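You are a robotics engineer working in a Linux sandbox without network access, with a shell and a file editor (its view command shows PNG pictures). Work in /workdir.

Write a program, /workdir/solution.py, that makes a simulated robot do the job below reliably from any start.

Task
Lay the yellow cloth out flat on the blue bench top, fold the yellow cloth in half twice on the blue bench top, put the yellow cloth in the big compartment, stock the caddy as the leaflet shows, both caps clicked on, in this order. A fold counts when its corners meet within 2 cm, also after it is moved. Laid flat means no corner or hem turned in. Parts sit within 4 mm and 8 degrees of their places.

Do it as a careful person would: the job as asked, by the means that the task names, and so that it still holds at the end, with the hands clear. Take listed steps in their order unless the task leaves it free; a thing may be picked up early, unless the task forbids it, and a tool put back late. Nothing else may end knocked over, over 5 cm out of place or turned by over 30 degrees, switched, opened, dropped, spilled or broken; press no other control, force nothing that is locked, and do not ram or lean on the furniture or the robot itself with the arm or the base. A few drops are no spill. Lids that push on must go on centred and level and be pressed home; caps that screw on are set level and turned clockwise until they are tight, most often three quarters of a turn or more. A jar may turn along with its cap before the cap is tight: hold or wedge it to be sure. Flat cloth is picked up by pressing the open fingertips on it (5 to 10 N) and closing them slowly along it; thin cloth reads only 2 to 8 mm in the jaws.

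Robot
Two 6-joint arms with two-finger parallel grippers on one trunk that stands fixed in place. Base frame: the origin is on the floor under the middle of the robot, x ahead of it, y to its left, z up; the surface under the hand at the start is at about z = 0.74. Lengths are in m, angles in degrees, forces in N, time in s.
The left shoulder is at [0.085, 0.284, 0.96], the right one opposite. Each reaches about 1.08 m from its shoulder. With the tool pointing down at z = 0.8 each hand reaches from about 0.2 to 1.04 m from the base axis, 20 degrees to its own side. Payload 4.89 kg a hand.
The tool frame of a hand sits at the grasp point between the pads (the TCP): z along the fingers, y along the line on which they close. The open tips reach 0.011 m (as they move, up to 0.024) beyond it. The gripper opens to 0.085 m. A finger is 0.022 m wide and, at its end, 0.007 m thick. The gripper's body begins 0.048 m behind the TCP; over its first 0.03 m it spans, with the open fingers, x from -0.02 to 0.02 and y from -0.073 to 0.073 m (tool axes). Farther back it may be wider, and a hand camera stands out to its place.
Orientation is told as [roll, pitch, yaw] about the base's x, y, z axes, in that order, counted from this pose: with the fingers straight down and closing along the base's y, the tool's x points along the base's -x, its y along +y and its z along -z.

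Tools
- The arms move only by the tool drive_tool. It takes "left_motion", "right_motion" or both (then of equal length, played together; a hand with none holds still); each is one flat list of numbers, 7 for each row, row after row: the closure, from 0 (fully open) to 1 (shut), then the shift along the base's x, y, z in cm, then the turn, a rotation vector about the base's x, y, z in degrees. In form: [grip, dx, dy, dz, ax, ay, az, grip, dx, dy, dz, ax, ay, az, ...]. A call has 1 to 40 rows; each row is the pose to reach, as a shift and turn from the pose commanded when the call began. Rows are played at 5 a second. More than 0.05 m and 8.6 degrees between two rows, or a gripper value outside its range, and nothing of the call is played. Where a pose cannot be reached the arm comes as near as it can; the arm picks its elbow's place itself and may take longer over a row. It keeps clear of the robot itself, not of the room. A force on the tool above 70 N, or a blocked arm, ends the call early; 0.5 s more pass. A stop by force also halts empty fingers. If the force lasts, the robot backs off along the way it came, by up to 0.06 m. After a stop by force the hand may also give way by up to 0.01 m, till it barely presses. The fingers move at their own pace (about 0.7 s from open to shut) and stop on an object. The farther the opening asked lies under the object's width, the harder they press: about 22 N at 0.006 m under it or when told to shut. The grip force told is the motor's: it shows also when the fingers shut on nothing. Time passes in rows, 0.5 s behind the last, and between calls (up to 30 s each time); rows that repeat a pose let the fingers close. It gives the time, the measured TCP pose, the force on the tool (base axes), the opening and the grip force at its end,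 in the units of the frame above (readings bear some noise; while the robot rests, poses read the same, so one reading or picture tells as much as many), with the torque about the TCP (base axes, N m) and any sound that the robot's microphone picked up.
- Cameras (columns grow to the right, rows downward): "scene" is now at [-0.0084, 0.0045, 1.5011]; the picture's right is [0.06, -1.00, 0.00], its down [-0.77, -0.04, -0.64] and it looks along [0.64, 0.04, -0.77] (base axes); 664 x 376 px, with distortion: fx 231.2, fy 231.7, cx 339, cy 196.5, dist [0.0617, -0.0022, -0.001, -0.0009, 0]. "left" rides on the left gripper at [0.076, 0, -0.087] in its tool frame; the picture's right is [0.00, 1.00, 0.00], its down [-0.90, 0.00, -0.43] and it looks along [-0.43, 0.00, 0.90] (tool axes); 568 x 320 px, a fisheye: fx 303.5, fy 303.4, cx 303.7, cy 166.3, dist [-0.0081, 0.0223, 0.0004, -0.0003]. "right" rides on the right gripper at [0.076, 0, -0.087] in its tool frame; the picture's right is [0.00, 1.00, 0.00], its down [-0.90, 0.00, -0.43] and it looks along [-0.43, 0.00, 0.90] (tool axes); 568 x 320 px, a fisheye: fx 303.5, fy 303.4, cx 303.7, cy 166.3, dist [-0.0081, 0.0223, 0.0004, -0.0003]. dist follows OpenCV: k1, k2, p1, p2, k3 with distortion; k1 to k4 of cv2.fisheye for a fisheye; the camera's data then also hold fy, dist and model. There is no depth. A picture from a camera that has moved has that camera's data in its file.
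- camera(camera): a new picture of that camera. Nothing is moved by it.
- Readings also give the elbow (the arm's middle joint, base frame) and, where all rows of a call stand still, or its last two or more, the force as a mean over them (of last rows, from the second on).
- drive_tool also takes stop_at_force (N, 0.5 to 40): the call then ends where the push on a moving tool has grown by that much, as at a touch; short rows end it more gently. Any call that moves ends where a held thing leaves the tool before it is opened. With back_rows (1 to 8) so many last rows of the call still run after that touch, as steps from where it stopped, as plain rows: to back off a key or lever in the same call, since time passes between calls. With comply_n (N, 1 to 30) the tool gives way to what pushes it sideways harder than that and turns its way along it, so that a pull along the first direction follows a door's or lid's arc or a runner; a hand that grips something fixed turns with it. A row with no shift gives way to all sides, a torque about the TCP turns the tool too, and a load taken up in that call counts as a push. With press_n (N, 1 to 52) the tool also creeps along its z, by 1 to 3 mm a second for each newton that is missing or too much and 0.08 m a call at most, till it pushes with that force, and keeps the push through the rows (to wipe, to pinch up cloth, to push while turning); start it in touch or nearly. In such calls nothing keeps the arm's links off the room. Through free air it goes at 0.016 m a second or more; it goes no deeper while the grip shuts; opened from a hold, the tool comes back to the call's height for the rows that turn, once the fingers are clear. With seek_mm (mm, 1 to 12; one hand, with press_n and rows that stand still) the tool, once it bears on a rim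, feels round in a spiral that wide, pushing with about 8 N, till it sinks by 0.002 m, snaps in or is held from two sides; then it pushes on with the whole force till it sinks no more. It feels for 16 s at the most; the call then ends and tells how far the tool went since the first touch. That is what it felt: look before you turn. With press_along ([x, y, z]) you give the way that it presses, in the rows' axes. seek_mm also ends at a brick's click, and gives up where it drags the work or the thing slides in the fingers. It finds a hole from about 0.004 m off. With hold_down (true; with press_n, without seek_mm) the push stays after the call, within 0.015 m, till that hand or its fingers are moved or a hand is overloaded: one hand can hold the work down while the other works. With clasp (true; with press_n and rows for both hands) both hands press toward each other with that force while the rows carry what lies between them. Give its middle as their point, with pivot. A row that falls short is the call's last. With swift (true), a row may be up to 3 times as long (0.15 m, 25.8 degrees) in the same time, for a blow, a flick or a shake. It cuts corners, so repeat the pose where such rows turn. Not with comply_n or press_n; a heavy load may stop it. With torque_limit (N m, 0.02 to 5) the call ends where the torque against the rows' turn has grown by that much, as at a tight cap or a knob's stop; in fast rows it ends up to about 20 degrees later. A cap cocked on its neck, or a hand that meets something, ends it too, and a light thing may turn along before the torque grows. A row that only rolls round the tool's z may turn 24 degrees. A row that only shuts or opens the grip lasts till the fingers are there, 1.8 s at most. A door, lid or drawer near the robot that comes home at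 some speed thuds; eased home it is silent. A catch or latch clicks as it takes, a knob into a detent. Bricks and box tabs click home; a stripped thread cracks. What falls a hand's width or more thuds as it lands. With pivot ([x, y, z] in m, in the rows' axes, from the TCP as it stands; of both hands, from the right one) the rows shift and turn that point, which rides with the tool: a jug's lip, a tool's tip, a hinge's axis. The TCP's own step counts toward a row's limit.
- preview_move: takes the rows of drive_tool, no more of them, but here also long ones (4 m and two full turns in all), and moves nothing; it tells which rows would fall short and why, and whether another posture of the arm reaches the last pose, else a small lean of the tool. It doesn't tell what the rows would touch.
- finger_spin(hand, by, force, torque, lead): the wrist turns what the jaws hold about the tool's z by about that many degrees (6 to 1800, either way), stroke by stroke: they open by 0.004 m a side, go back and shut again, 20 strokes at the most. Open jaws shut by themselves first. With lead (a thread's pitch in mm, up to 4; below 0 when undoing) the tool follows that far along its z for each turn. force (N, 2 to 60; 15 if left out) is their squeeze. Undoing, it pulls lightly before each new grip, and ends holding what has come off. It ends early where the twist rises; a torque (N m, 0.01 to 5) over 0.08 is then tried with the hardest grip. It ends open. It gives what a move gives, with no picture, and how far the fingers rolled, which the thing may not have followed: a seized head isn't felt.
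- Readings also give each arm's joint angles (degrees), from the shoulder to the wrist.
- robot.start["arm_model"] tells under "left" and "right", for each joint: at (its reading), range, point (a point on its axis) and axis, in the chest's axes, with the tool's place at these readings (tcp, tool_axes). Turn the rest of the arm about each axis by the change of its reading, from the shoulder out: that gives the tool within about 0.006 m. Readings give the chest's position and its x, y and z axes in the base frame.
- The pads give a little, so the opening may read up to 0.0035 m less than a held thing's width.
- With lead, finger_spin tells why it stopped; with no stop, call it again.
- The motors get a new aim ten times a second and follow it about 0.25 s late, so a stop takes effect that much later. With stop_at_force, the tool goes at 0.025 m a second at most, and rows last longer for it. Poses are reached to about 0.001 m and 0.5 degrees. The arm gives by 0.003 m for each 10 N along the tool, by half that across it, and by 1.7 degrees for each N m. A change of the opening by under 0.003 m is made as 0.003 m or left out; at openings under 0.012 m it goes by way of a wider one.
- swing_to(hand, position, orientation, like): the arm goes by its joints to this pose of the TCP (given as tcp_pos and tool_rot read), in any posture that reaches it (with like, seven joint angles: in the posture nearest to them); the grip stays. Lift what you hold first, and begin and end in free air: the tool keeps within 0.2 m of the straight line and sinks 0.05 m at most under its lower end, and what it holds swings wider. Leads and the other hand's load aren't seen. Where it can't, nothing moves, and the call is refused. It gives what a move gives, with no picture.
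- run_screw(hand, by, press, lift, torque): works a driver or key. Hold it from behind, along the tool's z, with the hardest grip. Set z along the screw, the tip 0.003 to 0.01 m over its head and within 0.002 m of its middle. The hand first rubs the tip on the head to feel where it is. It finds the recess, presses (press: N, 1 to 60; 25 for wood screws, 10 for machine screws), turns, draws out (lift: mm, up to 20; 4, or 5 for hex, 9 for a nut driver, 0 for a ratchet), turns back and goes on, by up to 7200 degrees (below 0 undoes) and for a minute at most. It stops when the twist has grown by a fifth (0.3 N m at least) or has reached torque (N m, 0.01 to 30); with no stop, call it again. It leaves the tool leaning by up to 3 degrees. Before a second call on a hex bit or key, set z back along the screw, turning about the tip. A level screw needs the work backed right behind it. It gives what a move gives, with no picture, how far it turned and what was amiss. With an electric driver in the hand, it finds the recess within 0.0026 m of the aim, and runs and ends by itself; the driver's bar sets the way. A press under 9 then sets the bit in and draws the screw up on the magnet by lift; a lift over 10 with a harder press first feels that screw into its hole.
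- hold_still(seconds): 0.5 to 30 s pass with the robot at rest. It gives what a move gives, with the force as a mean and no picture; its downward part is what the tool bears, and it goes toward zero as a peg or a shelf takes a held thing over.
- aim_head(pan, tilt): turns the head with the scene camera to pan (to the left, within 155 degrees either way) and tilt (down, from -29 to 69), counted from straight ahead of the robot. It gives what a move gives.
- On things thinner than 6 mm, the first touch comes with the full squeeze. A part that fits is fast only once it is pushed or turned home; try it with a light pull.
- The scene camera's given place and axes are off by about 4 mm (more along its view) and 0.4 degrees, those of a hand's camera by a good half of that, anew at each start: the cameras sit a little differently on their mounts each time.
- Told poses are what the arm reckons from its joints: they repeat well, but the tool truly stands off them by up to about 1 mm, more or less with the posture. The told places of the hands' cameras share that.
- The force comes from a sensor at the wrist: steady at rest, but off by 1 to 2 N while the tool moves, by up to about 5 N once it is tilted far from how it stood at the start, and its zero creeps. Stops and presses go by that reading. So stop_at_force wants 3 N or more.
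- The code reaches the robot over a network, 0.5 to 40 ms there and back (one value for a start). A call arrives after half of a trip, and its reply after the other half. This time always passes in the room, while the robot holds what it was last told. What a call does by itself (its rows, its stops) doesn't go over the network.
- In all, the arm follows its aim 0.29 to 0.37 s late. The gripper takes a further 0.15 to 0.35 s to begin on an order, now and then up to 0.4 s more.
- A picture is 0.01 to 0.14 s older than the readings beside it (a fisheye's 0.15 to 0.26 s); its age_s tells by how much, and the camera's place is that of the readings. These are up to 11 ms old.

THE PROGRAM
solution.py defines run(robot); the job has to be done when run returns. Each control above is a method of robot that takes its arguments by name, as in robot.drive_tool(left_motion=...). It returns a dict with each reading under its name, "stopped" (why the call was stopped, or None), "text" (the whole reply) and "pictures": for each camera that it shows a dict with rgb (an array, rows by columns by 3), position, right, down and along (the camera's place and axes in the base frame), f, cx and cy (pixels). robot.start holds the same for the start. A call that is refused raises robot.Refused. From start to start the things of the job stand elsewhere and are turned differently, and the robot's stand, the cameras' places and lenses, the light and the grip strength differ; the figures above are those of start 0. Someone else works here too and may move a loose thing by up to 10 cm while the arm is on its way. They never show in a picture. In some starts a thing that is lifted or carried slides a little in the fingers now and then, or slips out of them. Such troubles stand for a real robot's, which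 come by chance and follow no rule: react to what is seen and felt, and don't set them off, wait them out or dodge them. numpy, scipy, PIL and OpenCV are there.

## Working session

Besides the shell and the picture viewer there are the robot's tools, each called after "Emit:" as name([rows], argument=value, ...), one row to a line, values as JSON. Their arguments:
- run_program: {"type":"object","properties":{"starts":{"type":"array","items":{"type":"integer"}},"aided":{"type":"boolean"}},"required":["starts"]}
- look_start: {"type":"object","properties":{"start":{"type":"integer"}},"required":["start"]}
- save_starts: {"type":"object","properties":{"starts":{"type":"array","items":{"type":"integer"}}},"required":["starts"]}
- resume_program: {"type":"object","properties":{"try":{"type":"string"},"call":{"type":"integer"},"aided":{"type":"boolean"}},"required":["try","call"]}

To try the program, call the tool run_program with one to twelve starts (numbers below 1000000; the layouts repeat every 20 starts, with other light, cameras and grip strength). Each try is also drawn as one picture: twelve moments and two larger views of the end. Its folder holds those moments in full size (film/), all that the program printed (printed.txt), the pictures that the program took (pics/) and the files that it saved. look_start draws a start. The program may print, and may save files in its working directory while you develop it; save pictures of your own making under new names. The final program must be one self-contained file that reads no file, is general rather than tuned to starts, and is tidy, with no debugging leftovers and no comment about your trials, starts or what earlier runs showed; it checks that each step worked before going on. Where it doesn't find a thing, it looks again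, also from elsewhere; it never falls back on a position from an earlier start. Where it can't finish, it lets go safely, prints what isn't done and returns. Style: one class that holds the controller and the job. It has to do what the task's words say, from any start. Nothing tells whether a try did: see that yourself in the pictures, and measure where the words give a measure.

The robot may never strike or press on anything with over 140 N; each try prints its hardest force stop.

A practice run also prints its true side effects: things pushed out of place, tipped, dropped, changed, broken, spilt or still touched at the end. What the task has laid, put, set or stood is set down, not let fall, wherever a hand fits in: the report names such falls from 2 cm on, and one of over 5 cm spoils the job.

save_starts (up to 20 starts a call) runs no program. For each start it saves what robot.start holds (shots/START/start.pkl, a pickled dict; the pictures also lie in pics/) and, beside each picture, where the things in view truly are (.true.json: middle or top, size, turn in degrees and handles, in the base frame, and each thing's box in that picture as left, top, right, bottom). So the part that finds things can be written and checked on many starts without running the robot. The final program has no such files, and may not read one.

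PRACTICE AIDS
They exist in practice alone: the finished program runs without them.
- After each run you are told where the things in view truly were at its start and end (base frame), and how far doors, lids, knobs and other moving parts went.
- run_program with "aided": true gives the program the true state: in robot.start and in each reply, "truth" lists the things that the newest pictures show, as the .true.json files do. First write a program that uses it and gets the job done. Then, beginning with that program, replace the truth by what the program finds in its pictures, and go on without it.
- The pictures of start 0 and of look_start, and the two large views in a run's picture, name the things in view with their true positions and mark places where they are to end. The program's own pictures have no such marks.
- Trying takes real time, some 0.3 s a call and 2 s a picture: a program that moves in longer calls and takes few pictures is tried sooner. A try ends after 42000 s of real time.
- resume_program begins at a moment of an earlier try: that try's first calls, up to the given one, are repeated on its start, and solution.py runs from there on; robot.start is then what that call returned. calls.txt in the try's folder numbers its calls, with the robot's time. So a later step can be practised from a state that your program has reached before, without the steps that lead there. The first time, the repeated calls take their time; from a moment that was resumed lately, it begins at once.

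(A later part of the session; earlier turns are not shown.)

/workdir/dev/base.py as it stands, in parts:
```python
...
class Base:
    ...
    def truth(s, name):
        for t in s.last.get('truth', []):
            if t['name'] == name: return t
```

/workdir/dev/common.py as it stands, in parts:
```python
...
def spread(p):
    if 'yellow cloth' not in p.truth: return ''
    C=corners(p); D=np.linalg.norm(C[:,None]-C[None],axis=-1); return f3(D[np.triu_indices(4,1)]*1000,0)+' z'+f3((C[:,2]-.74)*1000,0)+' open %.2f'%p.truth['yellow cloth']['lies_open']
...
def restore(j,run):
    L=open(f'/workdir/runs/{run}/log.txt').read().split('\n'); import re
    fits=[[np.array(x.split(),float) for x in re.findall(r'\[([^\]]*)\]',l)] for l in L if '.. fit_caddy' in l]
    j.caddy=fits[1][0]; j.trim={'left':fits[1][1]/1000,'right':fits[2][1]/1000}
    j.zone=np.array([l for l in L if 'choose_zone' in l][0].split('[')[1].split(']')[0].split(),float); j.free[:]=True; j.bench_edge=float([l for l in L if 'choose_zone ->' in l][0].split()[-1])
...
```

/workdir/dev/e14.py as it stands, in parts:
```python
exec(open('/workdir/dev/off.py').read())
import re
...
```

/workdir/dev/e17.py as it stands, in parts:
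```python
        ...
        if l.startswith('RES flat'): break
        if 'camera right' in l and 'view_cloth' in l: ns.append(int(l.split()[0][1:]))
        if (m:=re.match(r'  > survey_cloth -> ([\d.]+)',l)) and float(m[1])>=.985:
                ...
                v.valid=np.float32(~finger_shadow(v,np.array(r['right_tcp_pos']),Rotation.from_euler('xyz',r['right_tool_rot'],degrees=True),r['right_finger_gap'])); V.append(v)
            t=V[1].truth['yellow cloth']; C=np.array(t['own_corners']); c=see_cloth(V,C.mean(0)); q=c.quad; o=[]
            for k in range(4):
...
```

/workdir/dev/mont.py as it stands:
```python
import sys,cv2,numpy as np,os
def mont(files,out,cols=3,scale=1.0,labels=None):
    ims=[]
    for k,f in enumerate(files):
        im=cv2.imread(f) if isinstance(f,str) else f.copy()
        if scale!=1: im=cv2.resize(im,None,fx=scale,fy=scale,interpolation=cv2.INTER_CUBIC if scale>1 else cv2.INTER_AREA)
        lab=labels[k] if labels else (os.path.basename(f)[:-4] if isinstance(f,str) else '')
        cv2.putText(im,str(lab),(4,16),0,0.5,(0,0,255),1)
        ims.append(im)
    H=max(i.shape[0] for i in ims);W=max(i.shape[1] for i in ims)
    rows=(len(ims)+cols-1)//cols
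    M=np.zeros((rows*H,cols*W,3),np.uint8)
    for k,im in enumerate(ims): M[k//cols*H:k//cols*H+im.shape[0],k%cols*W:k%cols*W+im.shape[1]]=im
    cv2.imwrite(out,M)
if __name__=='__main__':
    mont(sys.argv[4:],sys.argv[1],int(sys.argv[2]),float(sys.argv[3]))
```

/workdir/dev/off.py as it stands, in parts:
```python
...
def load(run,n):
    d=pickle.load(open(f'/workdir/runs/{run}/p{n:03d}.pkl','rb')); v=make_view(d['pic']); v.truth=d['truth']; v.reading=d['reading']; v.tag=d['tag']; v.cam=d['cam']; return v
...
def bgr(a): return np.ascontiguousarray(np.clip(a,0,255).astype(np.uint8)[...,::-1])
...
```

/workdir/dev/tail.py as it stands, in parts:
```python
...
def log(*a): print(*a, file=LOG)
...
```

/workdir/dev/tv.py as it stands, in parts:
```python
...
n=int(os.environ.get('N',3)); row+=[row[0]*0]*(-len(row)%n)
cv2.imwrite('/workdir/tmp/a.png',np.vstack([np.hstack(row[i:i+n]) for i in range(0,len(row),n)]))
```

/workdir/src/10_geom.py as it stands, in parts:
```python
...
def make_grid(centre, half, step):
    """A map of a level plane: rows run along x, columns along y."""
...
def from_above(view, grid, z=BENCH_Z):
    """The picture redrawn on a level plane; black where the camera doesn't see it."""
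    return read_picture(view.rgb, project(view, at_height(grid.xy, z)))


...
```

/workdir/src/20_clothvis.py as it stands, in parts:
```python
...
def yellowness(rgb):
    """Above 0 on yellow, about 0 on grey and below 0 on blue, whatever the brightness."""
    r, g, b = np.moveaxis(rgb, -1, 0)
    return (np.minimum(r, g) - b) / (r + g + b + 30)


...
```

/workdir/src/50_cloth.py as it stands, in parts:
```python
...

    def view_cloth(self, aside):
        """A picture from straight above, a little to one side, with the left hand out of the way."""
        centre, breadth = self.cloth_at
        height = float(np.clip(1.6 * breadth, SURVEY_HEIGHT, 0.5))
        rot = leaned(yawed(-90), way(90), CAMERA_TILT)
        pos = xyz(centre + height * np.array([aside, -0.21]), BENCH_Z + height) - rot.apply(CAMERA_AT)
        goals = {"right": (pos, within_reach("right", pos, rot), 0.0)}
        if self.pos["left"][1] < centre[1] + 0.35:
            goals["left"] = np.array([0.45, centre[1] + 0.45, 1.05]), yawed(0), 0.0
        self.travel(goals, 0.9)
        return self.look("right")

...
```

```bash
cd /workdir && cat > dev/e18.py <<'EOF'
# fold-2 errors: corners in the strip's frame (along = toward the left end, near = toward the robot), relative to the bottom corners before
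import glob,re,sys,numpy as np
def pts(l): return np.array([x.split() for x in re.findall(r'\[([^\]]*)\]',l)],float)
for d in sorted(sum((glob.glob(f'/workdir/runs/{r}_*') for r in sys.argv[1:]),[])):
    L=open(d+'/log.txt').read().split('\n'); prev=None; st=0
    for l in L:
        if m:=re.match(r'#(\d+) ',l): n=m[1]
        if l.startswith('RES hem'): C0=pts(prev)[:4]; st=1
        elif l.startswith('RES lift') and st==1: lift=pts(l); g=l.split()[2:4]; st=2
        elif l.startswith('RES held') and st==2: held=pts(l); st=3
        elif re.match(r'RES (True|False) \[',l):
            prev=l
            if st==3:
                C=pts(l)[:4]; o=np.argsort(C0[:,1]); B,T=o[:2],o[2:]; B=B[np.argsort(C0[B,2])]
                T=np.array(sorted(T,key=lambda t:-((t-B[1])%2)))   # first: the partner of the upper bottom layer
                a=C0[T].mean(0)[:2]-C0[B].mean(0)[:2]; a/=np.linalg.norm(a); nr=np.array([-a[1],a[0]]); org=C0[B].mean(0)[:2]
                f=lambda P:''.join('(%3.0f,%3.0f)'%((p[:2]-org)@a,(p[:2]-org)@nr) for p in P)
                print(d.split('start')[1].rjust(3),n,*g,'B0',f(C0[B]),'T0',f(C0[T]),'| B',f(C[B]),'T',f(C[T]),'z',C[np.r_[B,T],2].astype(int),l.split()[-1])
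            st=0
EOF
python3 dev/e18.py 048 051; python3 - <<'EOF'
exec(open('/workdir/dev/off.py').read())
import re
ims=[]
for run,n in [('051_start104',122),('051_start107',470),('051_start108',498),('051_start111',214),('051_start112',151),('051_start105',447),('051_start107',196),('051_start109',220),('051_start110',201),('051_start121',195)]:
    L=open(f'/workdir/runs/{run}/log.txt').read().split('\n'); k=[int(l.split()[0][1:]) for l in L if 'camera right' in l and 'view_cloth' in l and int(l.split()[0][1:])<n][-1]
    v=load(run,k); C=np.array(v.truth['yellow cloth']['own_corners']); g=make_grid(C.mean(0)[:2]+[.06,.085],.11,.0007)
    im=from_above(v,g)[::-1,::-1]; m=yellowness(im)>.15; y=im[...,:2].mean(-1); med=np.median(y[m]); im=np.where(m[...,None],np.clip(128+(y-med)/med*500,0,255)[...,None],im*0+[0,0,90]); im=bgr(im)
    cv2.putText(im,f'{run[9:]} {n}',(2,12),0,.45,(255,255,255),1); ims.append(im)
cv2.imwrite('/workdir/tmp/a.png',np.vstack([np.hstack(ims[:5]),np.hstack(ims[5:])]))
EOF
```

```text
100 129 10.4 2.4 B0 (  7,  0)( -7, -0) T0 (289,  4)(300, -4) | B ( 13,  4)(  0,  5) T (  2,  5)( -2, -1) z [1 4 5 7] 17
102 157 2.5 2.5 B0 ( -2,  0)(  2, -0) T0 (293, -0)(292,  0) | B (  0,  1)(  3, -1) T (  2,  3)(  9,  3) z [1 4 6 9] 12
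103 258 2.4 2.4 B0 ( -2, -1)(  2,  1) T0 (297, -0)(295,  0) | B ( -1, -6)( -0, -5) T (  4,  2)(  9, -2) z [ 5  5 12 12] 14
 93 174 2.3 2.9 B0 (  3,  0)( -3, -0) T0 (292,  2)(297, -2) | B (  9,  4)(  4,  4) T (  1,  1)( -2, -2) z [1 6 8 8] 15
 95 149 2.3 2.3 B0 ( -2, -0)(  2,  0) T0 (299, -1)(296,  1) | B ( -3,  1)(  0,  4) T ( -6,  0)(  1,  0) z [1 2 4 6] 7
 97 141 2.3 3.3 B0 (  1,  1)( -1, -1) T0 (289,  1)(294, -1) | B (  4, -1)(  2, -1) T ( 11, -3)(  6, -1) z [ 1  2 16 20] 19
 98 204 2.1 2.7 B0 (  2,  2)( -2, -2) T0 (290,  5)(296, -5) | B (  9,  5)(  0,  3) T (  3,  6)(  2, -0) z [ 4 11 11 16] 15
 99 113 10.3 2.4 B0 (  4,  1)( -4, -1) T0 (293,  1)(298, -1) | B ( 11,  3)(  2,  2) T (  4,  8)(  0,  2) z [1 3 7 7] 12
104 115 2.5 2.5 B0 (  3,  1)( -3, -1) T0 (291,  1)(296, -1) | B ( 15, 13)(  9, 13) T (  4,  8)(  1,  1) z [ 2  5 15 13] 21
105 161 2.7 2.4 B0 ( -3, -1)(  3,  1) T0 (296,  0)(291, -0) | B (  3, -1)(  7,  3) T (  7, 11)( 14,  8) z [3 6 8 9] 15
105 440 2.4 2.4 B0 (  3,  1)( -3, -1) T0 (293,  2)(297, -2) | B (  6, -1)(  2, -2) T (  7, -0)(  9, -2) z [ 2  4  6 16] 14
106 222 2.1 2.4 B0 (  7,  0)( -7, -0) T0 (287,  2)(298, -2) | B (  7, -3)( -4, -4) T (  7,  5)(  4,  2) z [ 1  6 13 13] 15
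106 532 2.4 2.7 B0 ( -3,  7)(  3, -7) T0 (293,  2)(291, -2) | B ( -1,  3)(  3, -1) T (  7, 13)( 15, 10) z [ 5 14 14 15] 20
107 189 2.9 2.6 B0 (  0,  0)(  0,  0) T0 (295, -0)(293,  0) | B ( -0, -1)(  1, -0) T ( -5,  1)(  1, -4) z [ 1  2 10 11] 11
107 463 2.6 2.6 B0 (  2,  0)( -2, -0) T0 (292,  2)(294, -2) | B (  9,  9)(  6, 10) T ( -3,  7)( -3,  1) z [ 2  4 13 18] 21
108 213 2.3 2.9 B0 ( -0,  6)(  0, -6) T0 (294,  4)(290, -4) | B (  9,  9)(  8, -1) T ( -5, 10)(  5,  8) z [ 1  2  2 14] 17
108 491 2.3 2.9 B0 ( -1,  0)(  1, -0) T0 (292,  5)(280, -5) | B ( -0,  2)(  2,  2) T ( -5,  7)( 13, -3) z [ 1  3  7 16] 23
109 213 2.4 2.4 B0 ( -4, -1)(  4,  1) T0 (293, -3)(291,  3) | B ( -1,  1)(  6,  3) T (  7,  4)(  6,  7) z [ 2  2 15  9] 16
110 194 2.4 2.7 B0 (  4,  0)( -4, -0) T0 (288,  2)(296, -2) | B (  9,  7)(  3,  7) T (  4,  4)(  4,  2) z [ 4  5 14 15] 13
110 505 2.4 2.7 B0 (  1,  1)( -1, -1) T0 (296,  0)(293, -0) | B ( -2, -0)( -4, -2) T ( -2,  5)(  8,  5) z [ 1  2 11 12] 17
111 207 4.3 2.4 B0 (  2,  1)( -2, -1) T0 (288,  0)(292, -0) | B (  9,  7)(  6,  6) T (  6,  6)(  6,  4) z [ 1  9 11 18] 18
112 144 2.5 2.9 B0 (  2,  0)( -2, -0) T0 (291, -1)(297,  1) | B ( 10, 10)(  5, 11) T (  2,  7)( -4, -8) z [ 2  7 14 11] 25
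118 154 1.4 2.5 B0 (  3,  1)( -3, -1) T0 (293,  2)(298, -2) | B (  8,  5)(  4,  3) T ( -2, -2)(  2, -5) z [ 1  2  8 12] 16
121 188 2.0 2.3 B0 (  3,  2)( -3, -2) T0 (283,  4)(302, -4) | B (  9,  2)(  2, -0) T ( 11,  2)(  9, -3) z [ 1  1  2 12] 13
121 415 2.3 2.3 B0 ( -3, -9)(  3,  9) T0 (296, -5)(290,  5) | B ( -6,  1)(  2, 15) T ( 10, 18)( 10, 20) z [ 1  8 15  8] 28
```

View /workdir/tmp/a.png

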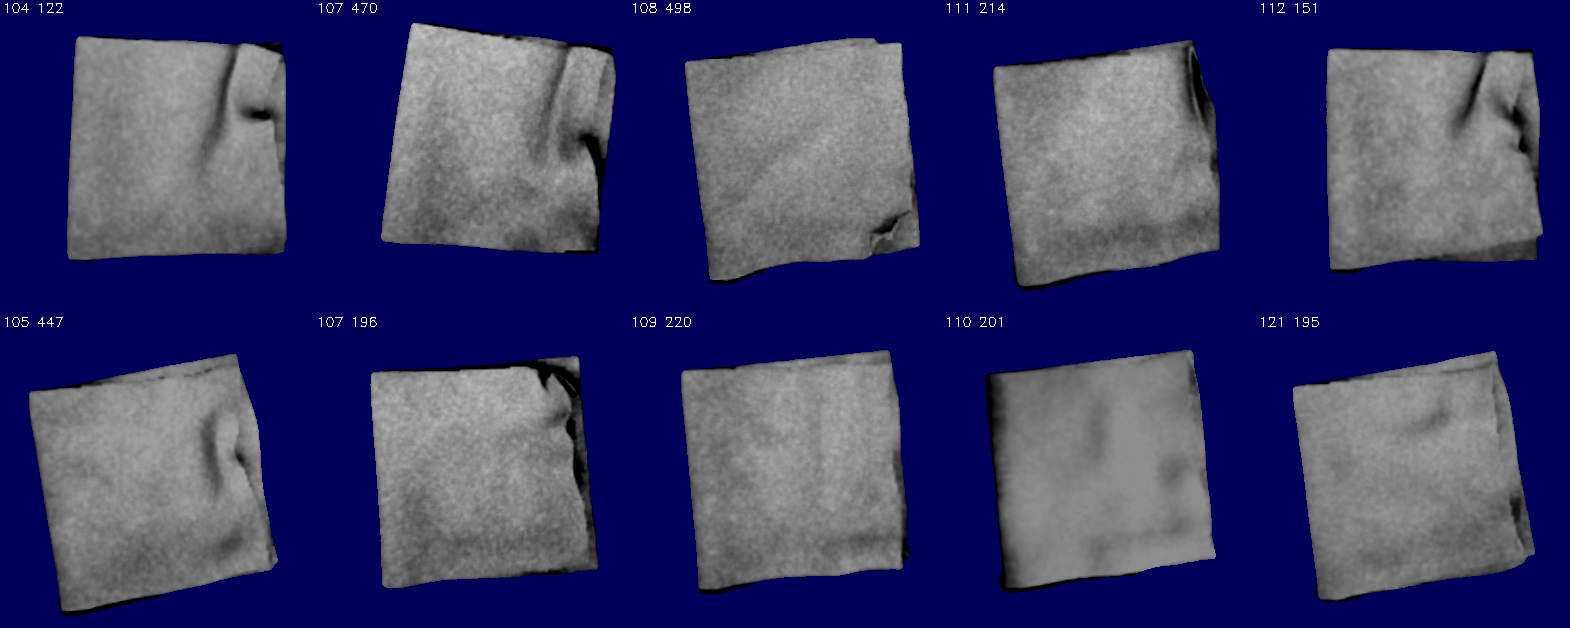

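```bash
cd /workdir && wc -l src/* && cat src/00_head* src/10_geom*
```

```text
   95 src/00_head.py
  253 src/10_geom.py
  210 src/20_clothvis.py
  104 src/25_caddyvis.py
  161 src/30_parts.py
  140 src/40_motion.py
  509 src/50_cloth.py
  299 src/60_stock.py
   35 src/80_job.py
    4 src/90_main.py
 1810 total
"""Lay out, fold and stow the yellow cloth, then stock the cleaning caddy."""
import itertools
import math
from types import SimpleNamespace

import cv2
import numpy as np
from scipy import ndimage, optimize
from scipy.spatial.transform import Rotation

HANDS = ("left", "right")
SIDE = {"left": 1, "right": -1}
UP = np.array([0.0, 0.0, 1.0])
BENCH_Z = 0.74

# The robot.
ARM_BASE = {"left": np.array([0.06, 0.42, 0.96]), "right": np.array([0.06, -0.42, 0.96])}
ARM_LENGTH, WRIST_ASIDE, WRIST_LINK, TOOL_LENGTH = 0.817, 0.134, 0.1, 0.242
FULL_OPENING = 0.085
TIP = 0.024                                      # shut fingertips beyond the TCP
CAMERA_AT = np.array([-0.076, 0.0, 0.087])       # from the TCP of a hand that points down
CAMERA_TILT = 25.4
CALIBRATION_STANDS = {"left": ((0.18, 0), (0.15, -80), (0.15, 80), (0.32, 0)), "right": ((0.18, 60), (0.32, 0), (0.2, -20))}

# The cloth.
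CLOTH, CLOTH_THICK = 0.295, 0.00105
HEM_BITE = 0.035                                 # how much cloth a pinch at a single hem takes
GATHER = 0.012                                   # slack that each hand makes before two pinches at pointed places
END_OPENING, END_BITE = 0.034, 0.027             # a pinch at the end of the halved cloth, and how much it takes
FOLD_OPENING, FOLD_BITES = 0.026, (0.012, 0.0095, 0.014, 0.011)     # the same at the outer fold, try after try
STRIP_HEADING, OVERHANG = 100, 0.030             # the halved cloth lies askew, one open corner out over the bench's edge
TRAIL = 0.131                                    # how far its open side ends behind the fingertips that draw it
SCOOP_HEADING, SCOOP_LEAN, SCOOP_TWIST = -80, 52, 12      # the right hand as it takes that corner, its camera clear of the trunk
SCOOP_OPENING, SCOOP_BITE = 0.082, 0.024
SCOOP_TRACK = 0.017                              # how far its lower fingertip's middle keeps from the edge
AXLE = 0.13                                      # how far behind the fingertips the folded cloth turns when it is drawn
LAYS = 24                                        # tries at laying it flat
SURVEY_HEIGHT = 0.33                             # the least height from which it is looked at

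# Ways of laying the held cloth down: how far the fingertips are before their goal, how high, and how they lean back.
LAY_BY_POINTS = ((0.38, 0.32, 0), (0.38, 0.294, 0), (0.282, 0.27, 0), (0.13, 0.122, 0), (0.015, 0.015, 0), (0, 0.009, 0))
LAY_BY_HEM = ((0.315, 0.295, 0), (0.315, 0.269, 0), (0.257, 0.245, 0), (0.119, 0.111, 0), (0.015, 0.015, 0), (0, 0.005, 0))
LAY_BY_ONE_POINT = ((0.42, 0.43, 0), (0.39, 0.38, 0), (0.18, 0.17, 0), (0, 0.009, 0))
# The arc of the second fold: the share of the way, the fingertips' height, how far the right hand has rolled over,
# and how far the left one leans to let the right wrist pass.
FOLD_ARC = ((0.06, 0.04, 0, 6), (0.25, 0.085, 0, 12), (0.5, 0.108, 4, 14), (0.77, 0.075, 20, 10), (0.9, 0.036, 32, 4), (1, 0.009, 38, 0))

# The caddy. Its own axes run from its middle toward the insert, and to the left of that.
CADDY_HALF, CADDY_RIM, CADDY_FLOOR = (0.16, 0.1), 0.773, 0.748
INSERT_AT, INSERT_HALF, INSERT_TOP = (0.0975, 0.0), (0.0565, 0.094), 0.77
COMPARTMENT_AT, COMPARTMENT_HALF = (-0.059, 0.0), 0.094
HOLES = {"dust puffer": (0.128, 0.06, 0.01512), "spray bottle": (0.072, 0.06, 0.01714),
         "swab tube": (0.128, 0.0, 0.01212), "key brush": (0.072, 0.0, 0.01212), "gel pot": (0.1, -0.062, 0.02507)}
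TRAY_HALF, TRAY_RIM, TRAY_FLOOR = (0.18, 0.045), 0.752, 0.744


# Colours as the logarithms of red over green, blue over green and brightness (the insert has 180): means, spreads.
COLOURS = {
    "red": ((1.25, -0.04, 5.1), (0.35, 0.15, 0.6)), "black": ((0.0, 0.0, 3.75), (0.2, 0.12, 0.35)),
    "blue": ((-0.42, 0.57, 4.9), (0.17, 0.13, 0.7)), "sky": ((-0.42, 0.22, 5.05), (0.25, 0.15, 0.45)),
    "white": ((0.0, -0.01, 5.5), (0.08, 0.08, 0.45)), "purple": ((0.42, 0.66, 4.9), (0.18, 0.2, 0.7)),
    "orange": ((0.47, -0.86, 5.5), (0.15, 0.25, 0.5)), "green": ((-0.28, -0.21, 4.25), (0.16, 0.16, 0.4)),
    "brown": ((0.13, -0.085, 4.4), (0.06, 0.06, 0.3)), "steel": ((0.0, -0.02, 4.5), (0.12, 0.1, 0.5)),
}


def round_part(profile, rims, bands, mark, grip, squeeze=6, lean=0):
    """A turned part, in mm: (height, radius) pairs, its sharp rims, where its colours end, its most telling spot,
    the height at which it is held with how far the fingers reach past that, and how they squeeze and lean."""
    heights, radii = np.array(profile, float).T / 1000
    return SimpleNamespace(
        heights=heights, radii=radii, height=heights[-1], rims=np.array(rims) / 1000, bands=bands,
        mark=mark / 1000, colour=next(name for top, name in bands if top >= mark),
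        grip=grip[0] / 1000, depth=grip[1] / 1000, width=2 * np.interp(grip[0] / 1000, heights, radii),
        squeeze=squeeze / 1000, lean=lean)


# In the leaflet's order.
PARTS = {
    "dust puffer": round_part(
        [(0, 14), (25, 14), (32, 17.7), (40, 21), (50, 22.5), (60, 21), (68, 16.7), (74, 10.5), (77, 5.5), (82, 5), (112, 2)],
        [0], [(77, "red"), (112, "black")], mark=50, grip=(50, 14), squeeze=12, lean=28),
    "spray bottle": round_part(
        [(0, 16), (70, 16), (75, 14.3), (78, 11.5), (81, 11.5), (81.1, 9), (89, 9), (89.1, 6), (100, 6)],
        [0], [(78, "sky"), (100, "white")], mark=88, grip=(54, 10)),
    "spray cap": round_part([(0, 11), (24, 11)], [0, 24], [(24, "blue")], mark=15, grip=(18, 11)),
    "swab tube": round_part([(0, 11), (70, 11), (70.1, 9.7), (79, 9.7)], [0], [(79, "white")], mark=72, grip=(52, 10)),
    "key brush": round_part(
        [(0, 10.7), (48, 10.7), (49, 10), (60, 10), (76, 13), (81, 11.5), (83, 8)],
        [0], [(48, "green"), (59, "steel"), (83, "brown")], mark=74, grip=(42, 11)),
    "tube cap": round_part([(0, 12), (16, 12)], [0, 16], [(16, "purple")], mark=11, grip=(11, 7)),
    "gel pot": round_part(
        [(0, 24), (30, 24), (30.1, 25), (44, 25)], [0, 30.1, 44], [(30, "steel"), (44, "orange")], mark=40, grip=(36, 7)),
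}
CAP_SEATS = {"spray cap": ("spray bottle", 0.081), "tube cap": ("swab tube", 0.071)}


# ---------------------------------------------------------------- geometry

def unit(v):
    v = np.asarray(v, float)
    return v / (np.linalg.norm(v, axis=-1, keepdims=True) + 1e-12)


def dist(a, b):
    return float(np.linalg.norm(np.asarray(a, float) - b))


def xyz(xy, z):
    return np.array([xy[0], xy[1], z], float)


def heading(v):
    return math.degrees(math.atan2(v[1], v[0]))


def way(degrees):
    return np.array([math.cos(math.radians(degrees)), math.sin(math.radians(degrees))])


def across(v):
    """The plane vector v turned a quarter to the left."""
    return np.array([-v[1], v[0]])


def wrap(degrees, period=360.0):
    return (degrees + period / 2) % period - period / 2


def placed(frame, local):
    """Points given in a frame (x, y, yaw), in the base's axes."""
    local = np.asarray(local, float)
    return frame[:2] + local[..., :1] * way(frame[2]) + local[..., 1:2] * way(frame[2] + 90)


def seen_from(frame, points):
    """Points of the base's plane in a frame's own axes."""
    return (np.asarray(points)[..., :2] - frame[:2]) @ np.array([way(frame[2]), way(frame[2] + 90)]).T


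def yawed(degrees):
    return Rotation.from_euler("z", degrees, degrees=True)


def pitched(degrees):
    return Rotation.from_euler("y", degrees, degrees=True)


def yaw_of(rot):
    return wrap(heading(rot.apply([0, 1, 0])) - 90)


def rectangle(half, step=0.004):
    """Points round a rectangle about the origin."""
    corners = np.array([(1, 1), (-1, 1), (-1, -1), (1, -1), (1, 1)]) * half
    return np.vstack([np.linspace(a, b, round(dist(a, b) / step), endpoint=False) for a, b in zip(corners, corners[1:])])


def bezier(*points, count=16):
    """Points along the smooth curve that these points steer."""
    shares, order = np.linspace(0, 1, count)[:, None], len(points) - 1
    return sum(math.comb(order, k) * shares ** k * (1 - shares) ** (order - k) * point for k, point in enumerate(points))


def at_height(points, z):
    return np.insert(np.asarray(points, float), 2, z, -1)


def leaned(rot, toward, degrees):
    """rot, tipped so that the fingers point by so many degrees toward a direction in the plane."""
    axis = np.cross(-UP, xyz(unit(toward[:2]), 0))
    return Rotation.from_rotvec(axis * degrees, degrees=True) * rot


def closure(opening):
    return float(np.clip(1 - opening / FULL_OPENING, 0, 1))


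def tip_reach(opening):
    """How far the fingertips reach beyond the TCP; they swing on an arc as they open."""
    return 0.0245 - 0.057 + math.sqrt(0.057 ** 2 - (opening / 2 - 0.0055) ** 2)


def hand_boxes(opening):
    """Boxes (low corner, high corner) that cover a hand that points down, from its TCP."""
    half, tip = opening / 2, -tip_reach(opening)
    boxes = [(0.011, half + 0.008, 0.0, 0.005), (0.011, half + 0.016, 0.005, 0.035), (0.02, half + 0.028, 0.035, 0.048),
             (0.02, min(half + 0.045, 0.073), 0.048, 0.062), (0.02, 0.073, 0.062, 0.098), (0.045, 0.073, 0.098, 0.13),
             (0.05, 0.05, 0.13, 0.33)]
    camera = (-0.105, -0.03, 0.061), (-0.04, 0.03, 0.125)
    return np.array([((-x, -y, tip + low), (x, y, tip + high)) for x, y, low, high in boxes] + [camera])


def hand_points(pos, rot, opening, count=2):
    shares = np.array(list(itertools.product(np.linspace(0, 1, count), repeat=3)))
    return pos + rot.apply(np.vstack([low + shares * (high - low) for low, high in hand_boxes(opening)]))


def hand_clearance(points, pos, rot, opening):
    """How far a hand keeps from some points."""
    local, boxes = rot.inv().apply(points - pos)[:, None], hand_boxes(opening)
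    return float(np.linalg.norm(np.maximum(np.maximum(boxes[:, 0] - local, local - boxes[:, 1]), 0), axis=-1).min())


def arm_heading(hand, wrist):
    """The direction of the plane in which the arm stands when its wrist is at this place."""
    wrist = wrist - ARM_BASE[hand]
    aside = math.asin(WRIST_ASIDE / max(np.hypot(*wrist[:2]), WRIST_ASIDE))
    return heading(wrist) + SIDE[hand] * math.degrees(aside)


def arm_slack(hand, pos, rot):
    """How far the arm is from being stretched out, or from meeting the body, with the tool at this pose."""
    fingers = rot.apply(-UP)
    wrist = pos - TOOL_LENGTH * fingers
    normal = xyz(way(arm_heading(hand, wrist) + 90), 0)
    joint = wrist + SIDE[hand] * WRIST_ASIDE * normal - WRIST_LINK * unit(np.cross(fingers, normal))
    return min(ARM_LENGTH - dist(joint, ARM_BASE[hand]), dist(wrist[:2], ARM_BASE[hand][:2]) - 0.262 + 0.22 * (pos[2] - 0.78))


def within_reach(hand, pos, rot, toward=None, slack=0.015):
    """rot, leaned away from the arm's base (or toward a direction) or back as little as the reach needs."""
    if toward is None:
        toward = pos - ARM_BASE[hand] if dist(pos[:2], ARM_BASE[hand][:2]) > 0.55 else way(180)
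    best = -np.inf, rot
    for degrees in range(0, 60, 2):
        turn = leaned(rot, toward, degrees)
        best = max(best, (arm_slack(hand, pos, turn), turn), key=lambda choice: choice[0])
        if best[0] >= slack:
            break
    return best[1]


def tips_at(hand, tip, rot):
    """The pose that has the shut fingertips at a place, leaning as far as the reach needs."""
    rot = within_reach(hand, tip + TIP * rot.apply(UP), rot, slack=0.02)
    return tip + TIP * rot.apply(UP), rot


def lay_stations(ends, rots, forward, path, aside=0.0):
    """The hands' poses along a way of laying the cloth down, which leads forward to {hand: its end}."""
    return [{hand: tips_at(hand, xyz(end - back * forward + [0, aside], BENCH_Z + up), leaned(rots[hand], -forward, lean))
             for hand, end in ends.items()} for back, up, lean in path]


def scoop_pose(tip, opening):
    """The pose of the right hand as it points along the bench's edge, with its lower fingertip at a place."""
    rot = leaned(yawed(SCOOP_HEADING + 90), way(SCOOP_HEADING), SCOOP_LEAN) * yawed(SCOOP_TWIST)
    return tip + rot.apply([0, -opening / 2, tip_reach(max(opening, 0.011))]), rot


def scoop_path(hem):
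    """The lower fingertip's way down past an overhanging hem, in under it and up."""
    return [xyz(hem + [0, aside], BENCH_Z + up)
            for aside, up in ((0.014, 0.04), (0.014, -0.044), (-SCOOP_BITE, -0.044), (-SCOOP_BITE, 0.002))]


# ---------------------------------------------------------------- cameras

def finger_shadow(view, pos, rot, opening):
    """The pixels that a hand's own fingers hide."""
    shadow = np.zeros(view.rgb.shape[:2], np.uint8)
    half, tip = opening / 2, -tip_reach(opening)
    pieces = ([(0.011, half, half + 0.0075, tip), (0.011, half, half + 0.012, tip + 0.036)],
              [(0.013, half + 0.002, half + 0.022, tip + 0.035), (0.018, half, half + 0.04, tip + 0.06)])
    for side, piece in itertools.product((1, -1), pieces):
        points = [(x, side * y, z) for wide, *ys, z in piece for x in (-wide, wide) for y in ys]
        cv2.fillConvexPoly(shadow, cv2.convexHull(np.int32(project(view, pos + rot.apply(points)).round())), 1)
    return grown(shadow, 2)


def make_view(picture):
    u, _, vt = np.linalg.svd(np.array([picture["right"], picture["down"], picture["along"]], float))
    return SimpleNamespace(
        rgb=np.asarray(picture["rgb"], np.float32), origin=np.array(picture["position"], float),
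        axes=u @ vt, focal=np.array([picture["f"], picture.get("fy", picture["f"])], float),
        centre=np.array([picture["cx"], picture["cy"]], float),
        dist=np.r_[np.array(picture.get("dist", []), float), np.zeros(5)][:5],
        fisheye=picture.get("model") == "fisheye", valid=np.ones(np.shape(picture["rgb"])[:2], np.float32))


def project(view, points):
    x, y, z = np.moveaxis((np.asarray(points, float) - view.origin) @ view.axes.T, -1, 0)
    k = view.dist
    if view.fisheye:
        r = np.hypot(x, y) + 1e-12
        angle = np.arctan2(r, z)
        scale = angle * np.polyval([k[3], k[2], k[1], k[0], 1], angle ** 2) / r
        u, v = x * scale, y * scale
    else:
        x, y = x / np.maximum(z, 1e-3), y / np.maximum(z, 1e-3)
        r2 = np.minimum(x * x + y * y, 9.0)
        scale = np.polyval([k[4], k[1], k[0], 1], r2)
        u = x * scale + 2 * k[2] * x * y + k[3] * (r2 + 2 * x * x)
        v = y * scale + 2 * k[3] * x * y + k[2] * (r2 + 2 * y * y)
    return np.stack([u, v], -1) * view.focal + view.centre


def trimmed(view, trim):
    """The view with its camera shifted and turned a little, in the camera's own axes."""
    return SimpleNamespace(**{**vars(view), "origin": view.origin + trim[:3] @ view.axes,
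                              "axes": Rotation.from_rotvec(trim[3:]).as_matrix() @ view.axes})


def read_picture(image, uv, outside=0.0):
    """The values of a picture, or of a map of its size, at a row or a table of pixels."""
    values = cv2.remap(image, np.float32(uv).reshape(-1, uv.shape[-2], 2), None, cv2.INTER_LINEAR, borderValue=outside)
    return values.reshape(uv.shape[:-1] + image.shape[2:])


def make_grid(centre, half, step):
    """A map of a level plane: rows run along x, columns along y."""
    half = np.broadcast_to(np.asarray(half, float), 2)
    shape = tuple(int(n) for n in np.round(2 * half / step))
    corner = np.asarray(centre[:2], float) - half + step / 2
    return SimpleNamespace(corner=corner, step=step, shape=shape,
                           xy=corner + step * np.moveaxis(np.indices(shape), 0, -1))


def read_map(grid, image, xy, outside=0.0):
    cells = (np.asarray(xy, float) - grid.corner) / grid.step
    values = ndimage.map_coordinates(np.asarray(image, np.float32), cells.reshape(-1, 2).T, order=1, cval=outside)
    return values.reshape(cells.shape[:-1])


def from_above(view, grid, z=BENCH_Z):
    """The picture redrawn on a level plane; black where the camera doesn't see it."""
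    return read_picture(view.rgb, project(view, at_height(grid.xy, z)))


def blobs(mask, least=1):
    """The connected parts of a mask, largest first."""
    labels, count = ndimage.label(mask)
    sizes = np.bincount(labels.ravel(), minlength=count + 1)[1:]
    return [labels == k + 1 for k in np.argsort(-sizes) if sizes[k] >= least]


def disc(radius):
    radius = int(round(radius))
    return cv2.getStructuringElement(cv2.MORPH_ELLIPSE, (2 * radius + 1, 2 * radius + 1))


def grown(mask, radius):
    return cv2.dilate(mask.astype(np.uint8), disc(radius)) > 0


def shrunk(mask, radius):
    return cv2.erode(mask.astype(np.uint8), disc(radius)) > 0
```

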